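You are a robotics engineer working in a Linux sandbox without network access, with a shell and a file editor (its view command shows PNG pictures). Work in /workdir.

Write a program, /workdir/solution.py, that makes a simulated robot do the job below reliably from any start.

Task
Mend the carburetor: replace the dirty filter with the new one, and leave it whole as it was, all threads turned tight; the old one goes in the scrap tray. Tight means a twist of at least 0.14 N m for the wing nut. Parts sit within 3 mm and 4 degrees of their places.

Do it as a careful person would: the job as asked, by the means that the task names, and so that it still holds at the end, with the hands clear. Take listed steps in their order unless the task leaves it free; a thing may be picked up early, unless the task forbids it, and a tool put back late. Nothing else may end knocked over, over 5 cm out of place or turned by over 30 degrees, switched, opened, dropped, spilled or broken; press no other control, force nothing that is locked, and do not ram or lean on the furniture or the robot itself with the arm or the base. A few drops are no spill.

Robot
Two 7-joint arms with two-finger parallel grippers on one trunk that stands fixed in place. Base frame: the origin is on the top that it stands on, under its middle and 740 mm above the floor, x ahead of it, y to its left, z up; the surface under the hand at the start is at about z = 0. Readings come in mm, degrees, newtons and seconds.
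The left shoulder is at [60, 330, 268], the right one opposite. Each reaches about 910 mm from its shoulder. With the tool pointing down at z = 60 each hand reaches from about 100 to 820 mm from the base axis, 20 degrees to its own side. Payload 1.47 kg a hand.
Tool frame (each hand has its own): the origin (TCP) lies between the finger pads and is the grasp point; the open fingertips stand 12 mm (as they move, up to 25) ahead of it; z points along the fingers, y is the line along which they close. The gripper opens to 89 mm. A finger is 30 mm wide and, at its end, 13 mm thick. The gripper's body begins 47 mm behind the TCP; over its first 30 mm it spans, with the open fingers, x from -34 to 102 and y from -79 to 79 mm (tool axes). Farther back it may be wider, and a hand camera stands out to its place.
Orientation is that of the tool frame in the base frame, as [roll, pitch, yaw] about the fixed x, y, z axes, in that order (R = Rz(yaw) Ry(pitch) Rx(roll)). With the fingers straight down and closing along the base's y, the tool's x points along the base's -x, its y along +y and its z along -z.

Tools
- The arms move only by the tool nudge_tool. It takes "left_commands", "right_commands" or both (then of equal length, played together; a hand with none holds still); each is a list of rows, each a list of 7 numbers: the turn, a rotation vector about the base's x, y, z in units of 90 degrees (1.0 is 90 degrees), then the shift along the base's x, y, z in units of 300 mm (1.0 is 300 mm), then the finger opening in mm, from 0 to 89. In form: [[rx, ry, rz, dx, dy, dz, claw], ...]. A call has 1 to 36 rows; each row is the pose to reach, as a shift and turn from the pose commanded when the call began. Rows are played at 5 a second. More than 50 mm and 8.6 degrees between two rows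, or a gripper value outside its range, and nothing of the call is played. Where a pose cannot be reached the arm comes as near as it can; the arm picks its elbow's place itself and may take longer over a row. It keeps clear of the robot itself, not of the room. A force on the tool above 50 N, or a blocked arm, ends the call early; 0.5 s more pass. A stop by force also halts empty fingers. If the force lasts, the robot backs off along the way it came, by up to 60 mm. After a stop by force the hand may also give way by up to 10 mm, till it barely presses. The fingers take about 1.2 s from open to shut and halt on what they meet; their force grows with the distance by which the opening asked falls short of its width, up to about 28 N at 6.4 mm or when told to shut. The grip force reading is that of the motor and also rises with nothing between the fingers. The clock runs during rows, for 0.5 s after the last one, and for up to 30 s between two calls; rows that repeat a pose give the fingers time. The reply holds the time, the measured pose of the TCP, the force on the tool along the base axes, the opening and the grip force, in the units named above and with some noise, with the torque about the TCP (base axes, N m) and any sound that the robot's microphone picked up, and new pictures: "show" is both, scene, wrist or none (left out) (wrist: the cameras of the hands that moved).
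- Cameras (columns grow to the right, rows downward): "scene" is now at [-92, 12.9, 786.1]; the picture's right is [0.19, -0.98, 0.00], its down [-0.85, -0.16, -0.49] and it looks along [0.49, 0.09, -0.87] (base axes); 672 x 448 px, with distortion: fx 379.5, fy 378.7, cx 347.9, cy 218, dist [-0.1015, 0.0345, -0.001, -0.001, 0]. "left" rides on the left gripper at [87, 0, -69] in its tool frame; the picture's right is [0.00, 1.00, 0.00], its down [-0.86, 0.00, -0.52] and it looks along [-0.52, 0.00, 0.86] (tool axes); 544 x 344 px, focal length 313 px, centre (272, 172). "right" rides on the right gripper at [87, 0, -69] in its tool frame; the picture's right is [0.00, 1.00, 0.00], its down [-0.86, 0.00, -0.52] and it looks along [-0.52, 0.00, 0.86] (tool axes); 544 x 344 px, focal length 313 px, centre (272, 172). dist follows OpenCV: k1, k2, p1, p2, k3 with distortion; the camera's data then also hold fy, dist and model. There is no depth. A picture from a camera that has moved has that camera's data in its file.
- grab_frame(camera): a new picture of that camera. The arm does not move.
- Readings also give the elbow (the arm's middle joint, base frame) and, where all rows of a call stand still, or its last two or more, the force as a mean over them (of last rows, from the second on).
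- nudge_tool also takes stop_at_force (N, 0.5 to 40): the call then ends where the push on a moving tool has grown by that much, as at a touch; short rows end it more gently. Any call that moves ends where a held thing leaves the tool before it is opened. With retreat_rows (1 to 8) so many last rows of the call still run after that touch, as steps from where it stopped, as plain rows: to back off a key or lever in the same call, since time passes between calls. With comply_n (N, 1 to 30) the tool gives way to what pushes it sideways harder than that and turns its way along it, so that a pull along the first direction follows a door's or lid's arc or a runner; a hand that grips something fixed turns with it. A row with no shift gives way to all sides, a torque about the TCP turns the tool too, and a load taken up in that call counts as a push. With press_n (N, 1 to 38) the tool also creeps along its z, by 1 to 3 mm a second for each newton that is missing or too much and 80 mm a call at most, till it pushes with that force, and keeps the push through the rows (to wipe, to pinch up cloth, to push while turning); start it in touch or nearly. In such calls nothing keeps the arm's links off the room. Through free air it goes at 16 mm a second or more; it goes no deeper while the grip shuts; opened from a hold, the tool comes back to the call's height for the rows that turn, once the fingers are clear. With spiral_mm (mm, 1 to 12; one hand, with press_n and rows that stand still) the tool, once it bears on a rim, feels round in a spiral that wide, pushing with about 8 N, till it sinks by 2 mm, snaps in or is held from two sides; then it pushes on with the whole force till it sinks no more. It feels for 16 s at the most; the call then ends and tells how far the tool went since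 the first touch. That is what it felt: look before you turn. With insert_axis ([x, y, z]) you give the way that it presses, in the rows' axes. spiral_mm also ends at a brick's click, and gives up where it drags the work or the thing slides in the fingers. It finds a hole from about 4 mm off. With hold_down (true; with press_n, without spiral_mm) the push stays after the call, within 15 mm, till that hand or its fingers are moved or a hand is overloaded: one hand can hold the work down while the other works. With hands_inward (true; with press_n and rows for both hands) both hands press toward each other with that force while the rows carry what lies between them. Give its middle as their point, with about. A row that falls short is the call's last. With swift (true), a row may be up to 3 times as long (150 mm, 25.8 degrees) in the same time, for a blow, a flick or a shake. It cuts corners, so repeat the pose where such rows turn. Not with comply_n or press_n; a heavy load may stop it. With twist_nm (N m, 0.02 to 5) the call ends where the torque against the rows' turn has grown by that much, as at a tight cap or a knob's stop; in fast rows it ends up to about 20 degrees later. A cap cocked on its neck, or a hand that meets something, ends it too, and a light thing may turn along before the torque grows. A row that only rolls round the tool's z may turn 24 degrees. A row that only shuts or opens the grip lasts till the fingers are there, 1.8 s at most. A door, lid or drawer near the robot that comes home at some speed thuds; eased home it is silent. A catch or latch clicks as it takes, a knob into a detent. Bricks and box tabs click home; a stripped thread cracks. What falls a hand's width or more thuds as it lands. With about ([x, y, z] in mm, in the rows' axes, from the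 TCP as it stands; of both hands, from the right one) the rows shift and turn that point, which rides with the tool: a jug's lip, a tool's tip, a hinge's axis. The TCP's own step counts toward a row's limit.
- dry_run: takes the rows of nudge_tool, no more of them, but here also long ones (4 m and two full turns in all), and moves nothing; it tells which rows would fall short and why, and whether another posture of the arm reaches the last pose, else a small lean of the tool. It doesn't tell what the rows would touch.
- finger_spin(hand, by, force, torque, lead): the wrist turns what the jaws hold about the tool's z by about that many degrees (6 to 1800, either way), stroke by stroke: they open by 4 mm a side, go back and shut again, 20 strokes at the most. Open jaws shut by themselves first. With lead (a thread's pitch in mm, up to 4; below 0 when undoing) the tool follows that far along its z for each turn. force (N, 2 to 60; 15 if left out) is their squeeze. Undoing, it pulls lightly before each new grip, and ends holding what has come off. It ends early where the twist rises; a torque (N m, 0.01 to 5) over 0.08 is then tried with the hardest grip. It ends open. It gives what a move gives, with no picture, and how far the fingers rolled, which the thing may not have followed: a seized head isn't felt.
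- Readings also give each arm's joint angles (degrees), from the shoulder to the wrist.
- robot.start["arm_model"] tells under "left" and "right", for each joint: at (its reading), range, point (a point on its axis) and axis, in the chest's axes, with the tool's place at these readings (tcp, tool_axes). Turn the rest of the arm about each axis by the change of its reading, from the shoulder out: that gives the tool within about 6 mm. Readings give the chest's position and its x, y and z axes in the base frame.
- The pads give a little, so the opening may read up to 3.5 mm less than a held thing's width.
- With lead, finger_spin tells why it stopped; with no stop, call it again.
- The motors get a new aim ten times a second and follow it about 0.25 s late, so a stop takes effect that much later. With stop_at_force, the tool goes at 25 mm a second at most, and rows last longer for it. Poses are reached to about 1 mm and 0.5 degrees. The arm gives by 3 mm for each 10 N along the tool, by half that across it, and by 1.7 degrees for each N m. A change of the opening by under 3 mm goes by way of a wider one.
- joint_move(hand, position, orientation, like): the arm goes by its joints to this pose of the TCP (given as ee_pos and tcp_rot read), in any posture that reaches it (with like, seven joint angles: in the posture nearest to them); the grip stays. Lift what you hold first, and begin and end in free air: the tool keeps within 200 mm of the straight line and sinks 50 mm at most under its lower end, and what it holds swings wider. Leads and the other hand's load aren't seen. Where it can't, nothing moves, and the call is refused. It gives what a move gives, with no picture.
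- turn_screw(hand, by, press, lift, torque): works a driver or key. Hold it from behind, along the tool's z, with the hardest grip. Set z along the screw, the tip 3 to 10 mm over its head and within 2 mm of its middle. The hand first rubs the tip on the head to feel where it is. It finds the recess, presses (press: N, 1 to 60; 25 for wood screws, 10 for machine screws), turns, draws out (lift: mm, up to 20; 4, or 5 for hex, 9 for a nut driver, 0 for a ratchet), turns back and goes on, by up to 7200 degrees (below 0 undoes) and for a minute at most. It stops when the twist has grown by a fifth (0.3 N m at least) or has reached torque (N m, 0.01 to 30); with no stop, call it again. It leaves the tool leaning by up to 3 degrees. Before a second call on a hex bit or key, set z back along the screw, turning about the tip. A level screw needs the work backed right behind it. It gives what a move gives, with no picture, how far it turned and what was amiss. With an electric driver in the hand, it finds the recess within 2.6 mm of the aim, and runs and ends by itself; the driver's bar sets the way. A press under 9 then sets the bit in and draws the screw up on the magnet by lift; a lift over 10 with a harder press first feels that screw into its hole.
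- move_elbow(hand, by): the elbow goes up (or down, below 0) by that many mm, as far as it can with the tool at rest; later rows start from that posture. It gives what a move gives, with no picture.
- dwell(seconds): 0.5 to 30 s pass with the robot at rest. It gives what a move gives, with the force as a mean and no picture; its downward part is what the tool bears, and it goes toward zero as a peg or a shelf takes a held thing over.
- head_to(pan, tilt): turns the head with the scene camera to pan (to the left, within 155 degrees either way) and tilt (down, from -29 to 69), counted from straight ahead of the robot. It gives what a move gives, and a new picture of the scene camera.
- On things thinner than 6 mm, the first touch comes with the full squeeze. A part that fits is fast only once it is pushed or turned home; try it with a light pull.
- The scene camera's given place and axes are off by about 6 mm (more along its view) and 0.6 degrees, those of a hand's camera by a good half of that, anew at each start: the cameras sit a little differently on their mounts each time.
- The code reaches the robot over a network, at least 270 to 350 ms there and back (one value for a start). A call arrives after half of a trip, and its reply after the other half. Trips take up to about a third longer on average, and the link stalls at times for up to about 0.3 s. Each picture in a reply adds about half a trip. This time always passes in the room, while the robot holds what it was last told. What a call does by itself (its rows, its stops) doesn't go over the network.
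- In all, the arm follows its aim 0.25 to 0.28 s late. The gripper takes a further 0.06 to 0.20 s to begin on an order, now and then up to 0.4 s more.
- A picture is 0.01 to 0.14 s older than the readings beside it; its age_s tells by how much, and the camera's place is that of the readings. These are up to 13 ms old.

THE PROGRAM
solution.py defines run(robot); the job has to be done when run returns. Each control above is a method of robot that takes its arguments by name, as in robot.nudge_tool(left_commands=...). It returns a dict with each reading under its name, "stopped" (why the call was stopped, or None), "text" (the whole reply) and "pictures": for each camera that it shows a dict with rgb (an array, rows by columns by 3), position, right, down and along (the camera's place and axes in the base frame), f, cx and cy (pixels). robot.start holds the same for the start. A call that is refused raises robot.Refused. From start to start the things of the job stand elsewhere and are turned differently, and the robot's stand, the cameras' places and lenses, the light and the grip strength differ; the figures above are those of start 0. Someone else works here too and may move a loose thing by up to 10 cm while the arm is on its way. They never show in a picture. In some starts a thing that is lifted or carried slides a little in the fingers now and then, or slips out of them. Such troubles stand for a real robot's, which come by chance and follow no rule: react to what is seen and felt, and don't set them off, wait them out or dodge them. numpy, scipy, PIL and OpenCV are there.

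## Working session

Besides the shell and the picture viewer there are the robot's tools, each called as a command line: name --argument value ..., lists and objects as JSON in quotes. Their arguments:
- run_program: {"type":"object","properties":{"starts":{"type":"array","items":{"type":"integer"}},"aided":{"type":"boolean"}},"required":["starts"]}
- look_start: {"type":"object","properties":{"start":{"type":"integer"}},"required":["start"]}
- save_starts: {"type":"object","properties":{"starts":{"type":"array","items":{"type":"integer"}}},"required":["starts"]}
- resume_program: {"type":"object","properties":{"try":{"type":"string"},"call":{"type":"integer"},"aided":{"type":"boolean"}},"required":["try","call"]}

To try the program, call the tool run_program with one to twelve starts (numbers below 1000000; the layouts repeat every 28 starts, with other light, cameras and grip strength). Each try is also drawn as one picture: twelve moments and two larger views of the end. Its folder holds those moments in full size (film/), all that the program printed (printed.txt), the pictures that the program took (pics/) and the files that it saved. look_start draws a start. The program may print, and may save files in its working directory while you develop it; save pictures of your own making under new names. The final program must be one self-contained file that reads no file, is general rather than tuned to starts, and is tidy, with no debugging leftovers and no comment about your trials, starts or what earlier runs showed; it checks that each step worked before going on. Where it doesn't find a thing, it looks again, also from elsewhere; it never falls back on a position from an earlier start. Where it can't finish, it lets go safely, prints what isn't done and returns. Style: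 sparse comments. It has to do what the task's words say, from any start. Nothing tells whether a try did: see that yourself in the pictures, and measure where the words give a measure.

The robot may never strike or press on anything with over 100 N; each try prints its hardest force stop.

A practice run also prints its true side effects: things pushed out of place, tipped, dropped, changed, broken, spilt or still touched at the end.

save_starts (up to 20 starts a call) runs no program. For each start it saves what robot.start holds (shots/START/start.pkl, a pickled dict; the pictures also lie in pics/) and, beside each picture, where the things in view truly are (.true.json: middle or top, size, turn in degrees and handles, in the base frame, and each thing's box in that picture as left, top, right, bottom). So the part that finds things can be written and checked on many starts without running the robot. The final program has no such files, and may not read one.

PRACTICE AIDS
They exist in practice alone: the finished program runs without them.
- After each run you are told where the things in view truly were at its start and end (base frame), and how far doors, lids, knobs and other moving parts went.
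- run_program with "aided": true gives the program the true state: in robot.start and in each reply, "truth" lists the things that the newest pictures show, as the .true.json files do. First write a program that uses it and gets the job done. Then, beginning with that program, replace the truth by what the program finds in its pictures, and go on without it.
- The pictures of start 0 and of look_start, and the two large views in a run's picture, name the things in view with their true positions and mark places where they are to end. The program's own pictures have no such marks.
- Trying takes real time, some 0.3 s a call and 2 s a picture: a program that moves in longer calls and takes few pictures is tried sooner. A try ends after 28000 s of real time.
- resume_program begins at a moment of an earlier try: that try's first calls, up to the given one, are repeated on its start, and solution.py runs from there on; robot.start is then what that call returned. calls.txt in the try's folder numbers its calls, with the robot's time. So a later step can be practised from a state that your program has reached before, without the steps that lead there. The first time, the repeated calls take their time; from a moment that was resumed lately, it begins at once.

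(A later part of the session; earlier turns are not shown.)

```bash
cd /workdir; sed -n 820,1260p dev/core.py
```

```text
            poses = [(mid + 125, 310), (mid + 35, 245), (mid - 55, 300), (mid - 145, 245)]
            views = self.calibrate(hand, self.lid, poses, False)
            if views and self.nut_on_stud(views, NUT_SEAT):
                break
            hand.park()
        else:
            raise Stuck('the carburetor and its wing nut are not to be found')
        self.lid.pos, self.old.pos = self.stud + LID_SEAT * UP, self.stud + PAN * UP
        self.head_mount[:3] = view.axes @ (self.lid.pos - rough.pos)
        view.remount(self.head_mount)
        self.bare(view)
        for part in (self.new, self.tray):
            fit = self.level_fits([view], part, self.stud, 450, [0])[0]
            if fit.good():
                part.pos, part.turn = fit.pos, fit.turn
        if self.new.pos is None:
            self.find(self.new, [hand])

    # ---- picking and placing

    def best_grip(self, part, hands, grips):
        options = []
        for grip in grips:
            pos, axes = part.pos + part.turn @ grip.point, part.turn @ grip.axes
            if not any(norm(pos - p) < 12 and (axes * a).sum() > 2.6 for p, a in self.blocked):
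                options += [(grip.cost + 800 * (hand not in hands), hand, pos, axes, grip.opening, grip)
                            for hand in self.hands]
        return self.choose(options, part)

    def pick(self, part, hands, grips):
        for _ in range(4):
            best = self.best_grip(part, hands, grips)
            if best is None:
                raise Stuck(f'the {part.name} is out of reach')
            _, hand, pos, axes, _, grip = best
            self.use(hand).claw = grip.opening
            hand.travel(pos - 55 * axes[:, 2], axes)
            if self.track(part) < 4:
                break
        else:
            raise Slipped(f'the {part.name} does not keep still')
        pos, axes = part.pos + part.turn @ grip.point, part.turn @ grip.axes
        hand.travel(pos - 40 * axes[:, 2], axes)
        if hand.touch(pos, 6) and norm(hand.pos - pos) > 3:
            self.blocked.append((pos, axes))
            raise Slipped(f'the hand met something above the {part.name}')
        if hand.pinch(grip.width) < -4:
            raise Slipped(f'missed the {part.name}')
        part.pos = part.pos + hand.axes[:, 1] * ((hand.pos - pos) @ hand.axes[:, 1])
        hand.hold(part)
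        hand.go(hand.aim - 15 * hand.axes[:, 2], step=5)

    def over(self, goal, yaw):
        """The hand's pose that stands the held part level at the goal."""
        axes = attitude(yaw, NONE)
        tilt = lean_of((axes @ self.hand.twist)[:, 2])
        if norm(tilt) > 2.5:
            axes = turned(-tilt) @ axes
        return goal - axes @ self.hand.offset, axes

    def carry(self, goal, above, rolls=range(-165, 166, 3), look=True):
        """Bring the held part to a height above the goal. Tells the yaw it is held at."""
        hand, part = self.hand, self.hand.held
        options = []
        for yaw in hand.mid_yaw(goal) + np.array(rolls):
            pos, axes = self.over(goal, yaw)
            as_it_was = abs(heading((axes @ hand.twist)[:, 0])) if part is self.lid else 0
            options.append((as_it_was, hand, pos, axes, hand.width + 20, yaw))
        best = options[0] if len(options) == 1 else self.choose(options, part)
        if best is None:
            self.taken.append(goal)
            raise Slipped(f'no room to set the {part.name} down')
        yaw = best[-1]
        pos, axes = self.over(goal, yaw)
        hand.travel(pos * FLAT + TRAVEL * UP, axes)
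        if look:
            self.check_hold()
        if above is not None:
            hand.travel(*self.over(goal + above * UP, yaw))
        return yaw

    def lower(self, goal, yaw, force=4):
        """Set the held part down by feel. Tells how far above the goal it touched."""
        hand = self.hand
        pos, axes = self.over(goal, yaw)
        hand.travel(pos * FLAT + hand.aim[2] * UP, axes)
        if not (hand.aim[2] > pos[2] + 10 and hand.touch(pos + 7 * UP, force + 1)):
            if not hand.touch(pos - 10 * UP, force, 1.5):
                raise Slipped(f'the {hand.held.name} touched nothing')
        return hand.pos[2] - pos[2]

    def release(self):
        hand = self.hand
        hand.open(max(hand.width + 22, 48 if hand.held is self.nut else 0))
        hand.go(hand.aim - 45 * hand.axes[:, 2], step=20)

    def set_aside(self, look=True, **options):
        spot = self.free_spot(self.hand.held)
        if self.lower(spot, self.carry(spot, 55, look=look, **options)) > 12 and look:
            self.taken.append(spot)
            raise Slipped('the spot is taken')
        self.release()

    def seat(self, height, above):
        goal = self.stud + height * UP
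        yaw = self.carry(goal, above)
        self.check_hold()
        self.lower(goal, yaw, 5)
        self.release()

    def scrap(self):
        rim = [np.vstack([circle(r, z)[[i - 1, i]] for r in (56, 84) for z in (-2, 52)]) for i in range(24)]
        for _ in range(3):
            goal = self.tray.pos + TRAY_FLOOR * UP
            yaw = self.carry(goal, None)
            if self.track(self.tray, 15, [self.old.pos + piece @ self.old.turn.T for piece in rim]) < 15:
                break
        self.hand.travel(*self.over(goal + 45 * UP, yaw))
        self.lower(goal, yaw)
        self.release()

    def recover(self):
        """After a mishap: put down what is still held, and lift the empty hand clear."""
        hand = self.hand
        for attempt in range(4):
            try:
                if hand.held and hand.width > hand.claw + 3:
                    hand.rise()
                    self.set_aside(look=attempt == 0)
                elif hand.claw < 40:
                    hand.open(max(hand.width + 22, 44))
                hand.rise()
                return
            except Slipped:
                pass
        raise Stuck('the hand cannot get clear')

    def take(self, part, hands):
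        """Get the part into one of these hands, or else make that easier for the next attempt."""
        if part is self.nut and (part.tilt > 20 or not self.best_grip(part, hands, part.grips)):
            self.tidy_nut()
            return False
        self.pick(part, hands, part.grips)
        if self.hand not in hands:
            self.set_aside()
        return self.hand in hands

    def bring(self, part, hands, place, done):
        for _ in range(8):
            try:
                self.find(part, hands)
                if done(part):
                    return
                if self.take(part, hands):
                    place()
            except Slipped as mishap:
                print(f'Trying again: {mishap}.')
                self.recover()
        raise Stuck(f'the {part.name} will not go to its place')

    def is_aside(self, part):
        return part.pos[2] < 12 and part.tilt < 5 and norm(part.pos - self.stud) > 110 + part.radius

    def is_scrapped(self, part):
        return np.abs((part.pos - self.tray.pos) @ self.tray.turn)[:2].max() < 40 and part.pos[2] < 10 and part.tilt < 5

    def is_seated(self, part, height):
        return norm(part.pos * FLAT - self.stud) < 2.3 and abs(part.pos[2] - height) < 1.8 and part.tilt < 2

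    # ---- the wing nut

    def nut_on_stud(self, views, height):
        yaws, heights = (a.ravel() for a in np.meshgrid(np.arange(0, 180, 3), height + np.arange(-3, 4)))
        fit = locate(views, self.nut, self.stud + np.outer(heights, UP), rz(yaws),
                     freedom([0.5 * LEVEL[0], 0.5 * LEVEL[1], UP], [4 * UP]), 3)[0]
        if fit.good(0.45):
            self.nut.pos, self.nut.turn = self.stud + max(fit.pos[2], height) * UP, fit.turn
        return fit.good(0.45)

    def low_grip(self, spot, yaw, lean, width, cost):
        """A grip on the nut with the fingertips at this spot, just clear of what it rests on."""
        nut, axes = self.nut, attitude(yaw, lean * unit(yaw + 90))
        tips = spot * FLAT + (max(nut.lowest(nut.pos, nut.turn), 0) + 1.5 + 15 * abs(axes[2, 0])) * UP
        point = tips + 15 * axes[2, 0] * axes[:, 0] * FLAT - fingertip(width) * axes[:, 2]
        return Grip((point - nut.pos) @ nut.turn, nut.turn.T @ axes, width, 56, cost)

    def tidy_nut(self):
        """Move a nut that leans or lies in a tight spot. Tip a lying one by its wing tips toward its base."""
        nut = self.nut
        along, tilt, angle = heading(nut.turn[:, 2]), nut.tilt, 0
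        tips = nut.pos + 14 * nut.turn[:, 2]
        grips = [self.low_grip(tips + 8 * unit(along), along + 180, 0, 36, 0), self.low_grip(tips, along, 0, 36, 400)]
        if tilt > 70 and self.best_grip(nut, self.hands, grips):
            self.pick(nut, [self.right], grips)
            camera_on_top = self.hand.axes[:, 0] @ unit(along) > 0
            angle = 62 if camera_on_top and tilt < 105 else max(tilt - 90, 0)
        else:
            outline = nut.edges[:, :3] @ nut.turn.T
            self.pick(nut, [self.right], [
                self.low_grip(nut.pos + 7 * nut.turn[:, 2], yaw, lean, 14.5, 30 * np.ptp(outline @ unit(yaw + 90)))
                for yaw in heading(nut.turn[:, 1]) + np.arange(0, 360, 15) for lean in (0, -20, -30, 25, 45)])
            angle = tilt * (tilt <= 70)
        # A stand-in pose: setting it down level tips the nut back by that angle.
        nut.pos = nut.pos * FLAT + nut.lowest(nut.pos, nut.turn) * UP
        nut.turn = turned(angle * unit(along + 90))
        self.hand.hold(nut)
        self.set_aside(look=False, rolls=np.r_[-125:-69:5, 70:126:5] if angle > 55 else range(-165, 166, 5))

    def at_nut(self, height):
        """The hand's place for a nut at this height on the stud; the fingertips keep off the lid."""
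        return self.stud + (max(height, NUT_SEAT) + NUT_GRIP) * UP

    def grip_nut(self, way):
        """Take the nut by its hub, square to the wings, with room to turn it this way. Tells how much room."""
        hand, nut = self.right, self.nut
        mid = hand.mid_yaw(self.stud)
        yaw = near(heading(nut.turn[:, 0]), mid - 72 * way, 180)
        pos = self.at_nut(nut.pos[2])
        if norm(hand.aim - pos) > 8:
            hand.claw = NUT_OPENING
            hand.travel(pos + 25 * UP, attitude(yaw, NONE))
            if hand.touch(pos, 6):
                raise Slipped('the fingers met the wing nut')
        else:
            hand.open(NUT_OPENING)
            hand.go(pos, yaw, NONE, swing=22)
        if abs(hand.pinch(14.5)) > 3:
            raise Slipped('missed the wing nut')
        return 162 - way * (yaw - mid)

    def turn_nut(self, by, slack=0, **options):
        hand, nut = self.right, self.nut
        yaw, z = hand.yaw, nut.pos[2]
        stopped = hand.move(self.at_nut(z + by * PITCH / 360), yaw + by, **options)
        done = near(hand.yaw, yaw + by / 2) - yaw - slack
        nut.pos, nut.turn = self.stud + (z + done * PITCH / 360) * UP, rz(yaw + done)
        return stopped

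    def nut_holds(self):
        hand = self.right
        start = hand.aim
        if not all(hand.touch(start + 8 * UP, 3.5, 1) for _ in range(3)):       # coming free also gives a jolt
            return False
        hand.go(start)
        return True

    def undo_nut(self):
        hand, nut = self.right, self.nut
        for stroke in range(30):
            slack = 17 if stroke == 0 else 0        # a tight hub slips until the wings meet the pads
            if self.turn_nut(min(self.grip_nut(1), 180 + slack), slack, swing=20):
                raise Slipped('the wing nut did not turn')
            if nut.pos[2] > STUD_TOP - 3 and not self.nut_holds():
                nut.pos = hand.pos - NUT_GRIP * UP
                hand.hold(nut)
                return
        raise Slipped('the wing nut did not come off')

    def start_thread(self):
        hand = self.right
        top = self.stud + (STUD_TOP - 0.5) * UP
        for _ in range(3):
            yaw = self.carry(top, 8, [120])
            self.check_hold()
            for _ in range(3):
                # The picture gives the line of sight to the nut, the touch its place on that line.
                high = self.lower(top, yaw, 3)
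                sight = hand.offset - 9 * UP - CAMERA
                hand.offset = hand.offset + sight * high / sight[2]
                if abs(high) < 2:
                    break
                hand.go(hand.aim + 4 * UP)
            else:
                raise Slipped('the wing nut does not find the stud')
            axis = hand.aim + attitude(hand.yaw, hand.lean) @ hand.offset
            hand.move(axis, hand.yaw - 270, rz(-270) @ hand.lean, pivot=hand.offset, press_n=3)
            if self.nut_holds():
                hand.open(NUT_OPENING)
                return
        raise Slipped('the thread does not catch')

    def tighten(self):
        """Run the nut down until the twist rises, then go on in small steps until it bears the full torque."""
        hand = self.right
        for _ in range(30):
            near_seat = self.nut.pos[2] < NUT_SEAT + 1.3
            if not self.turn_nut(-min(self.grip_nut(-1), 180), swing=6 if near_seat else 15, twist_nm=0.15):
                continue
            if hand.yaw - hand.mid_yaw(self.stud) < -95:
                self.grip_nut(-1)
            for _ in range(22):
                self.turn_nut(-3)
                if hand.torque > TIGHT:
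                    return True
        return False

    def see_nut(self, height):
        """Let go of the nut and measure it on the stud."""
        hand = self.right
        hand.open(70)
        hand.go(self.stud + (height + 50) * UP, lean=NONE)
        return self.nut_on_stud([hand.look()], height)

    def take_nut_off(self):
        hand, nut = self.right, self.nut
        for _ in range(4):
            try:
                self.undo_nut()
                self.set_aside()
                break
            except Slipped as mishap:
                print(f'Trying again: {mishap}.')
                threaded = hand.held is None
                self.recover()
                if not (threaded and self.see_nut(nut.pos[2])):
                    break
        self.bring(nut, self.hands, self.set_aside, self.is_aside)

    def put_nut_on(self):
        nut = self.nut
        for _ in range(8):
            try:
                self.find(nut, [self.right])
                if nut.pos[2] < NUT_SEAT - 5 or norm(nut.pos * FLAT - self.stud) > 3:
                    if not self.take(nut, [self.right]):
                        continue
                    self.start_thread()
                    if not self.see_nut(STUD_TOP - 2):
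                        raise Slipped('the wing nut is not on the stud')
                tight = self.tighten()
                if tight and self.see_nut(NUT_SEAT) and nut.pos[2] < NUT_SEAT + 1.5:
                    return
                self.take_nut_off()
            except Slipped as mishap:
                print(f'Trying again: {mishap}.')
                self.recover()
        raise Stuck('the wing nut will not tighten on its seat')

    # ---- the steps

    def take_lid_off(self):
        self.bring(self.lid, [self.right], self.set_aside, self.is_aside)

    def scrap_old_filter(self):
        hand = self.use(self.left)
        mid = hand.mid_yaw(self.stud)
        self.calibrate(hand, self.old, [(mid + 90, 300), (mid, 245), (mid - 90, 300)], True)
        self.find(self.tray, [hand])
        self.bring(self.old, [hand], self.scrap, self.is_scrapped)

    def fit_new_filter(self):
        self.bring(self.new, [self.right], lambda: self.seat(PAN, 18), lambda part: self.is_seated(part, PAN))

    def put_lid_on(self):
        self.bring(self.lid, [self.right], lambda: self.seat(LID_SEAT, 45), lambda part: self.is_seated(part, LID_SEAT))

    def stand_clear(self):
        hand = self.hand
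        if hand.held or hand.width < 40:
            try:
                self.recover()
            except Stuck:
                hand.touch(hand.aim * FLAT, 4)
                self.release()
        hand.park()


def run(robot):
    job = Job(robot)
    steps = [('find the carburetor', job.survey), ('take the wing nut off', job.take_nut_off),
             ('take the lid off', job.take_lid_off), ('scrap the dirty filter', job.scrap_old_filter),
             ('fit the new filter', job.fit_new_filter), ('put the lid on', job.put_lid_on),
             ('tighten the wing nut', job.put_nut_on)]
    try:
        while steps:
            steps[0][1]()
            steps.pop(0)
    except (Stuck, Slipped, robot.Refused) as reason:
        print(f'Stopped: {reason}. Not done: {", ".join(name for name, _ in steps)}.')
    try:
        job.stand_clear()
    except (Stuck, Slipped, robot.Refused) as reason:
        print(f'The hands are not clear: {reason}.')
```

```bash
cd /workdir; cat dev/debug.py; cat dev/x_stand.py; cat dev/cfg.py; cat dev/ov.py; cat dev/t17.py; cat dev/ed.py
```

```text
# ======== practice overlay ========
import pickle, time, functools
np.set_printoptions(precision=1, suppress=True, linewidth=200)
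_LOG = open('log.txt', 'w'); _print = print
def print(*a):
    _print(*a, file=_LOG, flush=True)
    if str(a[0]).startswith(('Trying', 'Stopped', 'The hands')): _print(*a)
DBG = dict(n=0, truth={}, t=0, last=None)
NAMES = {'lid': 'air cleaner top', 'scrap tray': 'air scrap'}
def true_pose(part):
    t = DBG['truth'].get(NAMES.get(part.name, part.name))
    if not t: return ''
    if 'centre' not in t: return f"TRUE err {part.pos - np.array(t['top']) * FLAT}" if part.pos is not None else ''
    mid = part.pos + part.turn[:, 2] * part.height / 2 if part.pos is not None else NONE
    return f"TRUE {t['centre']} yaw {t['yaw']} tilt {t['tilt']} err {mid - t['centre']}"
class Spy:
    def __init__(s, robot): s._r = robot; s.start = robot.start; s.Refused = robot.Refused
    def __getattr__(s, name):
        fn = getattr(s._r, name)
        def call(**kw):
            r = fn(**kw)
            DBG['truth'] = {t['name']: t for t in r.get('truth') or []}
            if name in ('grab_frame', 'head_to'):
                cam = kw.get('camera', 'scene'); l = DBG['last'] or s.start
                d = dict(r['pictures'][cam], cam=cam, truth=r.get('truth'))
                if cam != 'scene':
                    h = getattr(DBG['job'], cam); d.update(p=h.pos, R=h.axes, width=h.width, mount=h.mount)
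                pickle.dump(d, open(f"{DBG['n']:03d}_{cam}.pkl", 'wb')); print('  pic', DBG['n'], cam); DBG['n'] += 1
            else:
                DBG['last'] = r
                side = kw.get('hand') or ('left' if 'left_commands' in kw else 'right')
                rows = kw.get(side + '_commands', [])
                opts = {k: v for k, v in kw.items() if not k.endswith('commands') and k not in ('hand', 'position', 'orientation', 'like')}
                j = np.round(r[side + '_joint angles']).astype(int)
                h = getattr(DBG['job'], side)
                ax = Rotation.from_euler('xyz', r[side + '_tcp_rot'], degrees=True).as_matrix(); yaw, lean = yaw_and_lean(ax, h.mid_yaw(np.array(r[side + '_ee_pos'])))
                print('  .', side[0], name[:5], len(rows), opts or '', r[side + '_ee_pos'], f'a{yaw:.0f} l{norm(lean):.0f} w', r[side + '_gripper_width'], 'F', np.array(r.get(side + '_mean force', r[side + '_force'])), 'Mz', r[side + '_moment'][2], 'j3', j[2], 'j7', j[6], 'el', round(r[side + '_elbow'][0]), 't', r['t'])
                if r[side + '_elbow'][0] < -90: print('  !! ELBOW', r[side + '_elbow'])
                std = ('t:', 'left_', 'right_', 'chest', 'head', 'right joints', 'left joints', 'pictures', 'stops so far', 'hardest press')
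                for l in r['text'].split('\n'):
                    if not l.startswith(std): print('     >>', l[:170])
            return r
        return call
def _wrap(name):
    fn = getattr(Job, name)
    def w(self, *a, **k):
        parts = [x for x in a if isinstance(x, Part)] or ([self.hand.held] if self.hand.held else []) or ([self.nut] if 'nut' in name else [])
        t0 = time.time()
        try: out = fn(self, *a, **k)
        except Exception as e:
            print(f'{name} RAISED {e!r}'); raise
        txt = ''
        if isinstance(out, list) and out and isinstance(out[0], Fit):
            txt = ' | '.join(f'{f.pos} t{norm(lean_of(f.turn[:, 2])):.0f} e{f.edges:.2f} c{f.colour:.2f} s{f.seen:.2f} sc{f.score:.2f}' for f in out[:3])
            print(' ', name, parts[0].name if parts else '', txt, f'{time.time() - t0:.1f}s'); return out
        if parts:
            p = parts[0]; f = DBG.get('fit')
            txt = f'{p.name} {p.pos} yaw {heading(p.turn[:, 0]):.0f} tilt {p.tilt:.1f} ' + (f'e{f.edges:.2f} c{f.colour:.2f} s{f.seen:.2f} ' if f else '') + true_pose(p)
        if name == 'check_hold': txt += f' off {self.hand.offset}'
        if name == 'calibrate': txt = f'{a[0].side} mount {np.round(a[0].mount, 2).tolist()} stud {np.round(self.stud, 2).tolist()}'
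        print(name, '' if out is None or isinstance(out, (list, View)) else (out if isinstance(out, (bool, np.bool_)) else np.round(out, 1)), txt)
        return out
    setattr(Job, name, w)
for _n in 'search find settle track check_hold calibrate nut_on_stud free_spot lower nut_holds tighten recover'.split(): _wrap(_n)
_travel = Hand.travel
def _travel2(self, to, axes):
    joints, start, n = self.joints, (self.aim, self.yaw, self.lean), 0
    for end, arc in self.legs(to, axes):
        for pos, yaw, lean in self.path(start, end, arc=arc) + [end] * 2: joints, elbow, gap = self.arm.follow(joints, pos, attitude(yaw, lean)); n += 1
        start = end
    st = self.strain(to, axes)
    _travel(self, to, axes)
    if n > 8: print(f'   pred {st:.0f} el {elbow[0]:.0f} vs {DBG["last"][self.side + "_elbow"][0]:.0f} dq', np.round(joints - self.joints).astype(int))
Hand.travel = _travel2
_locate = locate
def locate(*a, **k):
    out = _locate(*a, **k); DBG['fit'] = out[0]; return out
_init = Job.__init__
def _init2(self, robot): DBG['job'] = self; _init(self, robot)
Job.__init__ = _init2
_run = run
def run(robot): _run(Spy(robot))

def run(robot):
    r = Spy(robot); job = Job(r); nut = job.nut; h = job.right
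    job.right.mount = np.array(MOUNT); job.stud = np.array(STUD)
    job.lid.pos = job.stud + LID_SEAT * UP; job.old.pos = np.array(OLD); job.new.pos = np.array(NEW); job.tray.pos = job.stud + [-20, 280, 0]
    job.nut.pos = np.array(NUT); job.bare(job.scene())
    rng = np.random.default_rng(SEED)
    try:
        for i in range(ROUNDS):
            job.bring(nut, job.hands, job.set_aside, job.is_aside)
            mode = MODES[i % len(MODES)]
            wing = heading(nut.turn[:, 0])
            if mode == 'lie':
                job.pick(nut, [h], [job.low_grip(nut.pos + 7 * unit(wing + s), wing + s + 180, -20, 36, 0) for s in (90, -90)]); lean = 60
            elif mode == 'wing':
                job.pick(nut, [h], nut.grips); lean = 62
            else:
                job.pick(nut, [h], nut.grips); lean = 0
            for _ in range(20):
                spot = np.array([rng.uniform(330, 450), rng.uniform(-330, -200), rng.uniform(34, 40) if mode == 'lie' else 28.5])
                if mode == 'near': spot = job.stud + rng.uniform(116, 135) * unit(rng.uniform(-140, -20)) + [0, 0, 32]; lean = -20
                opts = [(rng.uniform(0, 300), h, spot, attitude(yaw, lean * unit(yaw + 90)), 48) for yaw in h.mid_yaw(spot) + np.arange(-150, 151, 15)]
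                best = job.choose(opts, nut)
                if best: break
            h.travel(*best[2:4])
            h.open(60); h.go(h.aim - 60 * h.axes[:, 2]); h.rise(); h.look()
            print('#### DROPPED', mode, DBG['truth'].get('wing nut'))
        job.bring(nut, job.hands, job.set_aside, job.is_aside)
    except (Stuck, Slipped) as e: print('Stopped', e)

MOUNT = [0.39, -0.68, -5.04, 0.29, 0.12, 0.07]; MOUNTL = [0.46, -1.66, -3.78, 0.05, 0.16, 0.08]; STUD = [299.69, 30.57, 0.0]; OLD = [280., 309, 4]; NEW = [300., 30, 98]; NUT = [384., -86, 0]
SEED = 3; ROUNDS = 6; MODES = ['near']
CASES = [(143, -54, -74, True), (143, -54, -74, False), (108, -80, -80, False), (115, -20, -30, False), (125, -105, -85, False), (112, -135, -135, False), (152, -60, -45, False)]
"""helpers: load a dumped picture as core.View and draw a part on it"""
import sys, pickle, numpy as np, cv2, math
sys.path.insert(0, '/workdir/dev')
import core
from core import *
np.set_printoptions(precision=1, suppress=True, linewidth=200)
NAMES = {'lid': 'air cleaner top', 'scrap tray': 'air scrap'}
def load(path, mount=None):
    d = pickle.load(open(path, 'rb'))
    hidden = []
    if d['cam'] != 'scene':
        tip, y = fingertip(d['width']), d['width'] / 2
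        outline = (-1, 1.5), (9, 1.5), (16, -18), (30, -40), (-1, -45)
        hidden = [np.array([(x, s * (y + dy), tip + dz) for x in (-16, 16) for dy, dz in outline]) @ d['R'].T + d['p'] for s in (-1, 1)]
    v = View(d, d.get('mount', np.zeros(6)) if mount is None else mount, hidden)
    v.d = d
    v.truth = {t['name']: t for t in d.get('truth') or []}
    return v
def draw(v, part, poses, half=None, scale=5):
    c = np.array(v.pixels(poses[0][0] + poses[0][1][:, 2] * part.height / 2))
    half = half or int(part.radius * 1.5 * v.focal[0] / norm(poses[0][0] - v.eye))
    M = np.array([[scale, 0, scale * (half - c[0])], [0, scale, scale * (half - c[1])]], float)
    img = cv2.warpAffine(np.ascontiguousarray(v.picture['rgb'][..., ::-1]), M, (2 * half * scale,) * 2, flags=cv2.INTER_CUBIC)
    for (pos, turn), col in zip(poses, [(0, 0, 255), (0, 255, 255), (255, 0, 0)]):
        e, w, _, _ = v.match(part, 0.7, pos[None], turn[None])
        x, y = v.pixels(pos + part.edges[:, :3] @ turn.T)
        for a, b, ww in zip(x, y, w[0]):
            if ww > 0.2: cv2.circle(img, (int(round((a - c[0] + half) * scale)), int(round((b - c[1] + half) * scale))), 1, col, -1)
    return img
def tile(imgs, cols, size=420, out='/workdir/dev/v.png'):
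    imgs = [cv2.resize(i, (size, size * i.shape[0] // i.shape[1]), interpolation=cv2.INTER_AREA) for i in imgs]
    while len(imgs) % cols: imgs.append(0 * imgs[0])
    cv2.imwrite(out, np.vstack([np.hstack(imgs[i:i + cols]) for i in range(0, len(imgs), cols)]))
import sys, time, glob, re; sys.path.insert(0, '/workdir/dev')
from ov import *
class R:
    start = pickle.load(open('/workdir/shots/17/start.pkl', 'rb'))
def cases(pattern):
    for d in sorted(glob.glob(pattern)):
        if not glob.glob(d + '/log.txt'): continue
        lines = open(d + '/log.txt').read().split('\n')
        m = re.search(r'stud \[([-0-9.]+), ([-0-9.]+)', '\n'.join(lines))
        stud = np.array([float(m[1]), float(m[2]), 0]) if m else np.array([301., 30, 0])
        for a, b in zip(lines, lines[1:]):
            if a.startswith('  pic') and b.startswith('  search wing nut'):
                n, cam = a.split()[1:]
                yield d, stud, f'{d}/{int(n):03d}_{cam}.pkl'
def setup(d, stud, v):
    j = Job(R); j.stud = stud
    j.bare(load(sorted(glob.glob(d + '/*_scene.pkl'))[0]))
    j.lid.pos = stud + LID_SEAT * UP; j.old.pos = stud + PAN * UP; j.tray.pos = stud + [-20, 280, 0]
    return j
if __name__ == '__main__':
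    rng = np.random.default_rng(0); ok = n = bad = 0
    for d, stud, f in itertools.chain(*(cases(p) for p in sys.argv[1:])):
        v = load(f); j = setup(d, stud, v)
        t = v.truth.get('wing nut'); true = np.array(t['centre']) if t else None
        scene = v.d['cam'] == 'scene'
        if scene: continue
        ax = v.axes[2] * 0.86 + v.axes[1] * 0.08
        around = stud if scene else (v.eye - ax * v.eye[2] / ax[2]) * FLAT
        fits = j.nut_fits([v], around, 450 if scene else 150)
        mids = [x.pos + 9.5 * x.turn[:, 2] for x in fits]
        hit = [true is not None and norm(m - true) < (30 if scene else 8) for m in mids]
        inview = true is not None and (scene or np.abs(true - around)[:2].max() < 150)
        tr = [x for x, h in zip(fits, hit) if h][:1]; fa = [x for x, h in zip(fits, hit) if not h][:1]
        n += inview; hit = hit or [False]; ok += inview and hit[0]; bad += bool(fits) and (not hit[0]) and fits[0].good()
        if (inview and not hit[0]) or (fa and not hit[0] and fa[0].good(0.4)) or (tr and not tr[0].good(0.66)):
            print(f[14:], 'IN' if inview else 'out', true, 'T', [f'{x.score:.2f} e{x.edges:.2f} {getattr(x, "calm", 0):.2f}' for x in tr], 'F', [f'{x.pos} {x.score:.2f} e{x.edges:.2f} {getattr(x, "calm", 0):.2f}' for x in fa])
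    print('found', ok, 'of', n, 'false accepted', bad)
class Ed:
    def __init__(s, path='/workdir/dev/core.py'): s.path = path; s.s = open(path).read()
    def rep(s, a, b, n=1):
        assert s.s.count(a) == n, (s.s.count(a), a)
        s.s = s.s.replace(a, b)
    def block(s, start, end, new):
        a = s.s.index(start); b = s.s.index(end, a)
        s.s = s.s[:a] + new + s.s[b:]
    def save(s): open(s.path, 'w').write(s.s)
```

```bash
cd /workdir; ls runs/041_start143 | head -80; cat runs/041_start143/printed.txt | tail -30; grep -n -v 'nudge' runs/041_start143/log.txt | cut -c1-190 | sed -n 60,200p
```

```text
000_scene.pkl
001_right.pkl
002_right.pkl
003_right.pkl
004_right.pkl
005_scene.pkl
006_right.pkl
007_right.pkl
008_right.pkl
009_right.pkl
010_scene.pkl
011_right.pkl
012_right.pkl
013_left.pkl
014_left.pkl
015_left.pkl
016_left.pkl
017_left.pkl
018_left.pkl
019_left.pkl
020_left.pkl
021_left.pkl
022_left.pkl
023_right.pkl
024_right.pkl
025_right.pkl
026_right.pkl
027_right.pkl
028_right.pkl
029_right.pkl
030_right.pkl
031_right.pkl
032_right.pkl
033_right.pkl
034_right.pkl
035_right.pkl
036_right.pkl
037_right.pkl
038_right.pkl
039_right.pkl
040_right.pkl
041_right.pkl
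042_right.pkl
043_right.pkl
044_scene.pkl
045_right.pkl
046_right.pkl
047_right.pkl
048_scene.pkl
049_right.pkl
050_right.pkl
051_right.pkl
052_right.pkl
053_right.pkl
054_right.pkl
055_right.pkl
056_right.pkl
057_right.pkl
058_right.pkl
059_right.pkl
060_right.pkl
061_right.pkl
062_scene.pkl
063_right.pkl
064_scene.pkl
065_right.pkl
066_right.pkl
067_right.pkl
068_right.pkl
069_right.pkl
070_right.pkl
071_right.pkl
072_right.pkl
073_right.pkl
074_right.pkl
075_right.pkl
076_right.pkl
077_right.pkl
078_right.pkl
079_right.pkl
Trying again: the new filter is no longer there.
Trying again: the wing nut slipped out.
Trying again: the wing nut slipped out.
Trying again: the wing nut slipped out.
Trying again: the wing nut is no longer there.
Trying again: the wing nut sits badly in the hand.
Trying again: the wing nut is no longer there.
Trying again: the wing nut is no longer there.
Stopped: the wing nut will not tighten on its seat. Not done: tighten the wing nut.
153:calibrate  left mount [1.45, 2.58, 2.7, -0.19, -0.05, -0.04] stud [300.52, 29.7, 0.0]
155:   pred 83 el -77 vs -77 dq [0 0 0 0 0 0 0]
156:  pic 16 left
157:  search scrap tray [279.8 308.8   0. ] t0 e0.99 c1.00 s1.00 sc0.35 | [279.8 308.8   0. ] t0 e0.99 c1.00 s1.00 sc0.34 | [279.8 308.8   0. ] t0 e0.99 c1.00 s1.00 sc0.34 0.3s
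158:settle True scrap tray [279.8 308.8   0. ] yaw -0 tilt 0.0 e0.99 c1.00 s1.00 TRUE err [-0.2 -1.2  0. ]
159:find  scrap tray [279.8 308.8   0. ] yaw -0 tilt 0.0 e0.99 c1.00 s1.00 TRUE err [-0.2 -1.2  0. ]
161:   pred 78 el -2 vs -2 dq [ 1  0 -1  0  0  0  0]
162:  pic 17 left
163:  search dirty filter [300.7  29.9  98. ] t0 e0.85 c1.00 s0.77 sc0.29 | [282.3  55.6   0. ] t0 e0.52 c0.94 s1.00 sc0.18 | [282.5  25.1   0. ] t0 e0.48 c1.00 s0.85 sc0.17 0.4s
164:settle False dirty filter None yaw 0 tilt 0.0 e0.88 c1.00 s0.73 TRUE [300.0, 30.0, 123.0] yaw 90.0 tilt 0 err [-300.  -30. -123.]
166:   pred 0 el 33 vs 32 dq [ 1  0 -1  0  0  0  0]
167:  pic 18 left
168:  search dirty filter [300.6  29.7  98. ] t0 e0.89 c1.00 s0.89 sc0.33 | [299.9  42.7   0. ] t0 e0.45 c1.00 s0.90 sc0.15 | [299.9  42.7   0. ] t0 e0.45 c1.00 s0.90 sc0.15 0.9s
169:settle True dirty filter [300.6  29.8  98.2] yaw -0 tilt 0.3 e0.90 c1.00 s0.89 TRUE [300.0, 30.0, 123.0] yaw 90.0 tilt 0 err [ 0.5 -0.3  0.2]
170:find  dirty filter [300.6  29.8  98.2] yaw -0 tilt 0.3 e0.90 c1.00 s0.89 TRUE [300.0, 30.0, 123.0] yaw 90.0 tilt 0 err [ 0.5 -0.3  0.2]
173:   pred 0 el 88 vs 84 dq [ 1  0 -1 -1  0  1  0]
174:  pic 19 left
175:track 0.7 dirty filter [299.9  29.8  98.2] yaw -0 tilt 0.3 e0.82 c1.00 s0.55 TRUE [300.0, 30.0, 123.0] yaw 90.0 tilt 0 err [-0.2 -0.3  0.2]
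182:   pred 28 el -65 vs -64 dq [-2  1  2  0  1  0 -1]
183:  pic 20 left
184:check_hold  dirty filter [278.7 308.8 215.1] yaw 0 tilt 0.6 e0.85 c1.00 s0.30 TRUE [279.0, 308.0, 240.0] yaw 91.0 tilt 0 err [-0.3  0.6  0.1] off [ 0.1 70.1 46. ]
185:  pic 21 left
186:track 9.5 scrap tray [279.8 308.8   0. ] yaw -0 tilt 0.0 e0.90 c1.00 s0.25 TRUE err [-0.2 -1.2  0. ]
190:     >> stopped in row 7 (left hand): the force on the tool changed by as much as was asked; the commanded pose now lies on the row's line, as far along as the tool got
191:lower 0.2 dirty filter [281.4 309.5   4.1] yaw 0 tilt 0.5 e0.90 c1.00 s0.25 TRUE [282.0, 309.0, 29.0] yaw 91.0 tilt 0 err [-0.7  0.2  0.1]
196:   pred 143 el -86 vs -84 dq [0 0 0 0 0 0 0]
197:  pic 22 left
198:  search dirty filter [281.4 308.9   0. ] t0 e0.99 c1.00 s1.00 sc0.39 | [281.4 308.9   0. ] t0 e0.99 c1.00 s1.00 sc0.39 | [304.4 311.5   0. ] t0 e0.43 c0.68 s1.00 sc0.16 0.6s
199:settle True dirty filter [281.9 308.9   4.3] yaw 0 tilt 1.0 e0.96 c1.00 s1.00 TRUE [282.0, 309.0, 29.0] yaw 91.0 tilt 0 err [ 0.2 -0.4  0.3]
200:find  dirty filter [281.9 308.9   4.3] yaw 0 tilt 1.0 e0.96 c1.00 s1.00 TRUE [282.0, 309.0, 29.0] yaw 91.0 tilt 0 err [ 0.2 -0.4  0.3]
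202:  . l joint 0  [396.0, 565.3, 380.0] a105 l0 w 79.6 F [-0.7 -0.2 -0.4] Mz 0.0 j3 -46 j7 -97 el 17 t 290.7
204:   pred 0 el -44 vs -46 dq [0 0 0 0 0 0 0]
205:  pic 23 right
206:  search new filter [ 293.  -226.7    0. ] t0 e1.00 c1.00 s1.00 sc0.39 | [ 293.  -226.8    0. ] t0 e1.00 c1.00 s1.00 sc0.39 | [ 293.  -226.8    0. ] t0 e1.00 c1.00 s1.00 sc0.39 0.2s
207:settle True new filter [ 293.  -226.7    0. ] yaw 0 tilt 0.0 e1.00 c1.00 s1.00 TRUE [292.0, -227.0, 25.0] yaw -101.0 tilt 0 err [1.  0.3 0. ]
208:find  new filter [ 293.  -226.7    0. ] yaw 0 tilt 0.0 e1.00 c1.00 s1.00 TRUE [292.0, -227.0, 25.0] yaw -101.0 tilt 0 err [1.  0.3 0. ]
211:   pred 3 el 43 vs 42 dq [ 1  0 -1  0  0  0  0]
212:  pic 24 right
213:track RAISED Slipped('the new filter is no longer there')
214:Trying again: the new filter is no longer there.
216:recover  
218:  pic 25 right
219:  search new filter [ 356.9 -255.9    0. ] t0 e1.00 c1.00 s1.00 sc0.38 | [ 356.9 -255.9    0. ] t0 e1.00 c1.00 s1.00 sc0.38 | [ 356.9 -255.9    0. ] t0 e1.00 c1.00 s1.00 sc0.38 0.2s
221:  pic 26 right
222:  search new filter [ 357.1 -255.9    0. ] t0 e1.00 c1.00 s1.00 sc0.39 | [ 357.2 -255.9    0. ] t0 e1.00 c1.00 s1.00 sc0.39 | [ 357.1 -256.     0. ] t0 e1.00 c1.00 s1.00 sc0.39 0.2s
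223:settle True new filter [ 357.1 -255.9    0. ] yaw 0 tilt 0.0 e1.00 c1.00 s1.00 TRUE [357.0, -256.0, 25.0] yaw -100.0 tilt 0 err [0.1 0.1 0. ]
224:find  new filter [ 357.1 -255.9    0. ] yaw 0 tilt 0.0 e1.00 c1.00 s1.00 TRUE [357.0, -256.0, 25.0] yaw -100.0 tilt 0 err [0.1 0.1 0. ]
227:   pred 0 el 86 vs 85 dq [ 2  0 -2  0  0  0  0]
228:  pic 27 right
229:track 0.7 new filter [ 357.9 -255.8    0. ] yaw 0 tilt 0.0 e0.99 c1.00 s0.60 TRUE [357.0, -256.0, 25.0] yaw -100.0 tilt 0 err [0.9 0.2 0. ]
236:   pred 0 el 99 vs 99 dq [ 1  0 -1  0  0  0  0]
237:  pic 28 right
238:check_hold  new filter [301.   28.4 212.5] yaw -1 tilt 0.4 e1.00 c0.87 s0.25 TRUE [300.0, 29.0, 238.0] yaw -101.0 tilt 0 err [ 0.9 -0.5 -0.5] off [  0.1 -68.5  46.3]
240:  pic 29 right
241:check_hold  new filter [301.3  30.5 116.3] yaw -1 tilt 0.5 e1.00 c0.88 s0.25 TRUE [300.0, 31.0, 142.0] yaw -101.0 tilt 0 err [ 1.1 -0.4 -0.7] off [  0.4 -68.5  45.2]
244:     >> stopped in row 9 (right hand): the force on the tool changed by as much as was asked; the commanded pose now lies on the row's line, as far along as the tool got
245:lower -0.1 new filter [300.3  29.9  97.7] yaw -1 tilt 0.2 e1.00 c0.88 s0.25 TRUE [299.0, 30.0, 123.0] yaw -101.0 tilt 0 err [ 1.3 -0.  -0.3]
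250:   pred 0 el 57 vs 53 dq [ 1  0 -1  0  0  0  0]
251:  pic 30 right
252:  search new filter [299.9  29.9  98. ] t0 e1.00 c1.00 s0.82 sc0.33 | [309.   9.   0.] t0 e0.29 c0.35 s1.00 sc0.05 | [309.1   9.    0. ] t0 e0.29 c0.35 s1.00 sc0.05 0.2s
253:settle True new filter [299.8  30.   98.3] yaw -1 tilt 0.2 e1.00 c1.00 s0.82 TRUE [299.0, 30.0, 123.0] yaw -101.0 tilt 0 err [ 0.9 -0.   0.2]
254:find  new filter [299.8  30.   98.3] yaw -1 tilt 0.2 e1.00 c1.00 s0.82 TRUE [299.0, 30.0, 123.0] yaw -101.0 tilt 0 err [ 0.9 -0.   0.2]
256:   pred 0 el -45 vs -50 dq [0 1 0 0 0 0 0]
257:  pic 31 right
258:  search lid [ 395.5 -435.3    0. ] t0 e0.97 c1.00 s1.00 sc0.48 | [ 414.5 -478.1    0. ] t0 e0.24 c0.58 s1.00 sc0.11 | [ 367.6 -335.   143. ] t0 e0.22 c0.39 s0.75 sc0.07 0.3s
259:settle True lid [ 395.5 -435.3    0. ] yaw 0 tilt 0.0 e0.97 c1.00 s1.00 TRUE [395.0, -436.0, 16.0] yaw 90.0 tilt 0 err [ 0.5  0.7 -0.5]
260:find  lid [ 395.5 -435.3    0. ] yaw 0 tilt 0.0 e0.97 c1.00 s1.00 TRUE [395.0, -436.0, 16.0] yaw 90.0 tilt 0 err [ 0.5  0.7 -0.5]
263:   pred 0 el 49 vs 46 dq [ 0  0  0  0  0 -1  0]
264:  pic 32 right
265:track 0.4 lid [ 395.6 -435.7    0. ] yaw 0 tilt 0.0 e0.99 c1.00 s1.00 TRUE [395.0, -436.0, 16.0] yaw 90.0 tilt 0 err [ 0.6  0.3 -0.5]
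272:   pred 0 el 67 vs 62 dq [ 4  0 -4  0 -1  0  1]
273:  pic 33 right
274:check_hold  lid [300.   30.7 219.7] yaw -1 tilt 0.3 e0.90 c0.99 s0.69 TRUE [300.0, 31.0, 236.0] yaw 92.0 tilt 0 err [ 0.  -0.3 -0.8] off [-0.5  0.4 39.8]
276:  pic 34 right
277:check_hold  lid [299.5  29.9 187.6] yaw -1 tilt 0.1 e0.90 c0.99 s0.72 TRUE [299.0, 30.0, 204.0] yaw 91.0 tilt 0 err [ 0.4 -0.1 -0.9] off [ 0.   0.6 39.4]
280:     >> stopped in row 8 (right hand): the force on the tool changed by as much as was asked; the commanded pose now lies on the row's line, as far along as the tool got
281:lower -0.3 lid [301.6  30.2 142.7] yaw -1 tilt 0.1 e0.90 c0.99 s0.72 TRUE [301.0, 30.0, 159.0] yaw 91.0 tilt 0 err [ 0.5  0.2 -0.8]
285:  pic 35 right
286:  search lid [301.5  30.6 143. ] t0 e0.94 c1.00 s0.86 sc0.35 | [321.4 -87.7   0. ] t0 e0.19 c1.00 s1.00 sc0.11 | [327.7  -3.3   0. ] t0 e0.22 c1.00 s1.00 sc0.11 0.5s
287:settle True lid [301.5  30.5 142.8] yaw -1 tilt 0.1 e0.94 c1.00 s0.86 TRUE [301.0, 31.0, 159.0] yaw 91.0 tilt 0 err [ 0.5 -0.6 -0.7]
288:find  lid [301.5  30.5 142.8] yaw -1 tilt 0.1 e0.94 c1.00 s0.86 TRUE [301.0, 31.0, 159.0] yaw 91.0 tilt 0 err [ 0.5 -0.6 -0.7]
290:  pic 36 right
291:  search wing nut [ 415.2 -127.9    0. ] t0 e0.73 c0.99 s1.00 sc0.18 | [ 415.2 -128.1    0. ] t0 e0.74 c1.00 s1.00 sc0.18 | [ 418.8 -127.     5.7] t51 e0.58 c0.97 s1.00 sc0.12 1.9s
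292:settle True wing nut [ 415.2 -127.9    0. ] yaw 80 tilt 0.0 e0.73 c1.00 s1.00 TRUE [415.0, -129.0, 10.0] yaw 80.0 tilt 0 err [ 0.2  1.1 -0.5]
293:find  wing nut [ 415.2 -127.9    0. ] yaw 80 tilt 0.0 e0.73 c1.00 s1.00 TRUE [415.0, -129.0, 10.0] yaw 80.0 tilt 0 err [ 0.2  1.1 -0.5]
296:   pred 0 el 117 vs 118 dq [ 2  0 -2  0  0  0  0]
297:  pic 37 right
298:track 0.6 wing nut [ 415.3 -128.5    0. ] yaw 80 tilt 0.0 e0.82 c1.00 s1.00 TRUE [415.0, -129.0, 10.0] yaw 80.0 tilt 0 err [ 0.3  0.5 -0.5]
303:Trying again: the wing nut slipped out.
306:recover  wing nut [ 414.8 -128.    15.9] yaw 80 tilt 0.0 e0.82 c1.00 s1.00 TRUE [413.0, -129.0, 10.0] yaw 79.0 tilt 0 err [ 1.8  1.  15.4]
308:  pic 38 right
309:  search wing nut [ 413.5 -127.6    0. ] t0 e0.71 c1.00 s1.00 sc0.16 | [ 413.5 -127.6    0. ] t0 e0.71 c1.00 s1.00 sc0.16 | [ 418.  -127.1    5.7] t51 e0.58 c0.87 s1.00 sc0.11 1.2s
310:settle True wing nut [ 413.5 -127.6    0. ] yaw -100 tilt 0.0 e0.71 c1.00 s1.00 TRUE [413.0, -129.0, 10.0] yaw 79.0 tilt 0 err [ 0.5  1.4 -0.5]
311:find  wing nut [ 413.5 -127.6    0. ] yaw -100 tilt 0.0 e0.71 c1.00 s1.00 TRUE [413.0, -129.0, 10.0] yaw 79.0 tilt 0 err [ 0.5  1.4 -0.5]
314:   pred 0 el 115 vs 114 dq [ 2  0 -2  0  0  0  0]
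315:  pic 39 right
316:track 0.2 wing nut [ 413.5 -127.8    0. ] yaw -101 tilt 0.0 e0.84 c1.00 s1.00 TRUE [413.0, -129.0, 10.0] yaw 79.0 tilt 0 err [ 0.5  1.2 -0.5]
322:     >> heard: thud
323:     >> stopped in row 8 (right hand): the held thing left the tool; the commanded pose is now the measured one
324:Trying again: the wing nut slipped out.
326:recover  wing nut [ 412.6 -126.8  224.1] yaw -101 tilt 0.2 e0.84 c1.00 s1.00 TRUE [361.0, -116.0, 6.0] yaw 79.0 tilt 120 err [ 51.6 -10.8 227.6]
328:  pic 40 right
329:  search wing nut [ 353.2 -114.2   11.3] t120 e0.81 c1.00 s1.00 sc0.22 | [ 353.2 -114.2   11.3] t120 e0.81 c1.00 s1.00 sc0.22 | [ 353.2 -114.2   11.3] t120 e0.81 c1.00 s1.00 sc0.22 1.3s
331:  pic 41 right
332:  search wing nut [ 353.2 -114.2   11.3] t120 e0.75 c1.00 s1.00 sc0.21 | [ 353.2 -114.2   11.3] t120 e0.75 c1.00 s1.00 sc0.20 | [ 354.4 -116.2    7.3] t90 e0.64 c0.86 s1.00 sc0.15 1.3s
333:settle False wing nut None yaw -101 tilt 0.2 e0.76 c1.00 s1.00 TRUE [361.0, -116.0, 6.0] yaw 79.0 tilt 120 err [-361.  116.   -6.]
335:   pred 0 el 43 vs 43 dq [ 2  0 -1  0 -1  0  0]
336:  pic 42 right
337:  search wing nut [ 353.5 -114.7   11.3] t120 e0.80 c0.99 s1.00 sc0.20 | [ 353.5 -114.7   11.3] t120 e0.81 c0.99 s1.00 sc0.20 | [ 353.5 -114.7   11.3] t120 e0.80 c0.99 s1.00 sc0.20 3.3s
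338:settle True wing nut [ 353.3 -114.6   10. ] yaw 82 tilt 121.0 e0.81 c0.99 s1.00 TRUE [361.0, -116.0, 6.0] yaw 79.0 tilt 120 err [ 0.2 -0.5 -0.9]
339:find  wing nut [ 353.3 -114.6   10. ] yaw 82 tilt 121.0 e0.81 c0.99 s1.00 TRUE [361.0, -116.0, 6.0] yaw 79.0 tilt 120 err [ 0.2 -0.5 -0.9]
342:   pred 0 el 93 vs 94 dq [-1  0  1  0  0 -1  0]
343:  pic 43 right
344:track 1.1 wing nut [ 352.2 -114.8   10. ] yaw 84 tilt 121.0 e0.93 c0.98 s1.00 TRUE [361.0, -116.0, 6.0] yaw 79.0 tilt 120 err [-0.8 -0.3 -0.9]
349:  pic 44 scene
350:free_spot [ 385. -185.    0.] wing nut [ 351.6 -115.9   10.5] yaw 2 tilt 31.0 e0.93 c0.98 s1.00 TRUE [360.0, -117.0, 21.0] yaw 79.0 tilt 119 err [-3.6 -0.1 -2.3]
353:   pred 0 el -44 vs -44 dq [-1  0  1  0  0  0  0]
357:     >> stopped in row 12 (right hand): the force on the tool changed by as much as was asked; the commanded pose now lies on the row's line, as far along as the tool got
358:lower -6.0 wing nut [ 385.2 -185.2   -6. ] yaw -25 tilt 0.1 e0.93 c0.98 s1.00 TRUE [387.0, -186.0, 7.0] yaw 51.0 tilt 90 err [-1.8  0.8 -3.5]
363:   pred 1 el 37 vs 35 dq [ 1  0 -1  0  0  0  0]
364:  pic 45 right
365:  search wing nut [ 379.7 -180.9    7.3] t90 e0.82 c0.97 s1.00 sc0.22 | [ 379.7 -180.9    7.3] t90 e0.83 c0.97 s1.00 sc0.22 | [ 380.5 -179.7    7.3] t90 e0.81 c0.97 s1.00 sc0.20 1.3s
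366:settle False wing nut None yaw -25 tilt 0.1 e0.87 c0.98 s1.00 TRUE [387.0, -186.0, 7.0] yaw 51.0 tilt 90 err [-387.  186.   -7.]
368:   pred 0 el 48 vs 49 dq [ 1  0 -2  0  0  0  0]
369:  pic 46 right
370:  search wing nut [ 379.8 -180.3    7.3] t90 e0.82 c0.98 s1.00 sc0.20 | [ 379.8 -180.3    7.3] t90 e0.82 c0.98 s1.00 sc0.20 | [ 380.1 -179.9    7.3] t90 e0.68 c0.98 s1.00 sc0.17 2.1s
371:settle True wing nut [ 379.7 -179.9    5.8] yaw 52 tilt 90.9 e0.87 c0.99 s1.00 TRUE [387.0, -186.0, 7.0] yaw 51.0 tilt 90 err [ 0.2  0.2 -1.3]
372:find  wing nut [ 379.7 -179.9    5.8] yaw 52 tilt 90.9 e0.87 c0.99 s1.00 TRUE [387.0, -186.0, 7.0] yaw 51.0 tilt 90 err [ 0.2  0.2 -1.3]
375:   pred 0 el 86 vs 88 dq [0 0 0 0 0 0 0]
376:  pic 47 right
377:track 0.9 wing nut [ 379.  -179.6    5.8] yaw 52 tilt 90.9 e0.87 c0.92 s1.00 TRUE [387.0, -186.0, 7.0] yaw 51.0 tilt 90 err [-0.6  0.6 -1.3]
382:  pic 48 scene
383:free_spot [ 375. -175.    0.] wing nut [ 379.6 -178.7   14.1] yaw 21 tilt 62.0 e0.87 c0.92 s1.00 TRUE [387.0, -185.0, 23.0] yaw 52.0 tilt 90 err [-0.8  1.  -4.4]
386:     >> heard: thud
387:     >> stopped in row 9 (right hand): the held thing left the tool; the commanded pose is now the measured one
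388:Trying again: the wing nut slipped out.
390:recover  wing nut [ 366.5 -183.6  234.8] yaw 66 tilt 65.5 e0.87 c0.92 s1.00 TRUE [347.0, -158.0, 10.0] yaw -2.0 tilt 180 err [ 28.1 -26.9 228.8]
392:  pic 49 right
393:  search wing nut [ 344.7 -157.7    0. ] t0 e0.63 c0.75 s1.00 sc0.12 | [ 344.6 -157.7    0. ] t0 e0.62 c0.75 s1.00 sc0.12 | [351.  -44.7 109.7] t51 e0.51 c0.99 s1.00 sc0.10 1.7s
394:settle False wing nut None yaw 66 tilt 65.5 e0.63 c0.75 s1.00 TRUE [347.0, -158.0, 10.0] yaw -2.0 tilt 180 err [-347.  158.  -10.]
396:   pred 0 el 28 vs 27 dq [ 1  0 -1  0 -1  0  0]
```

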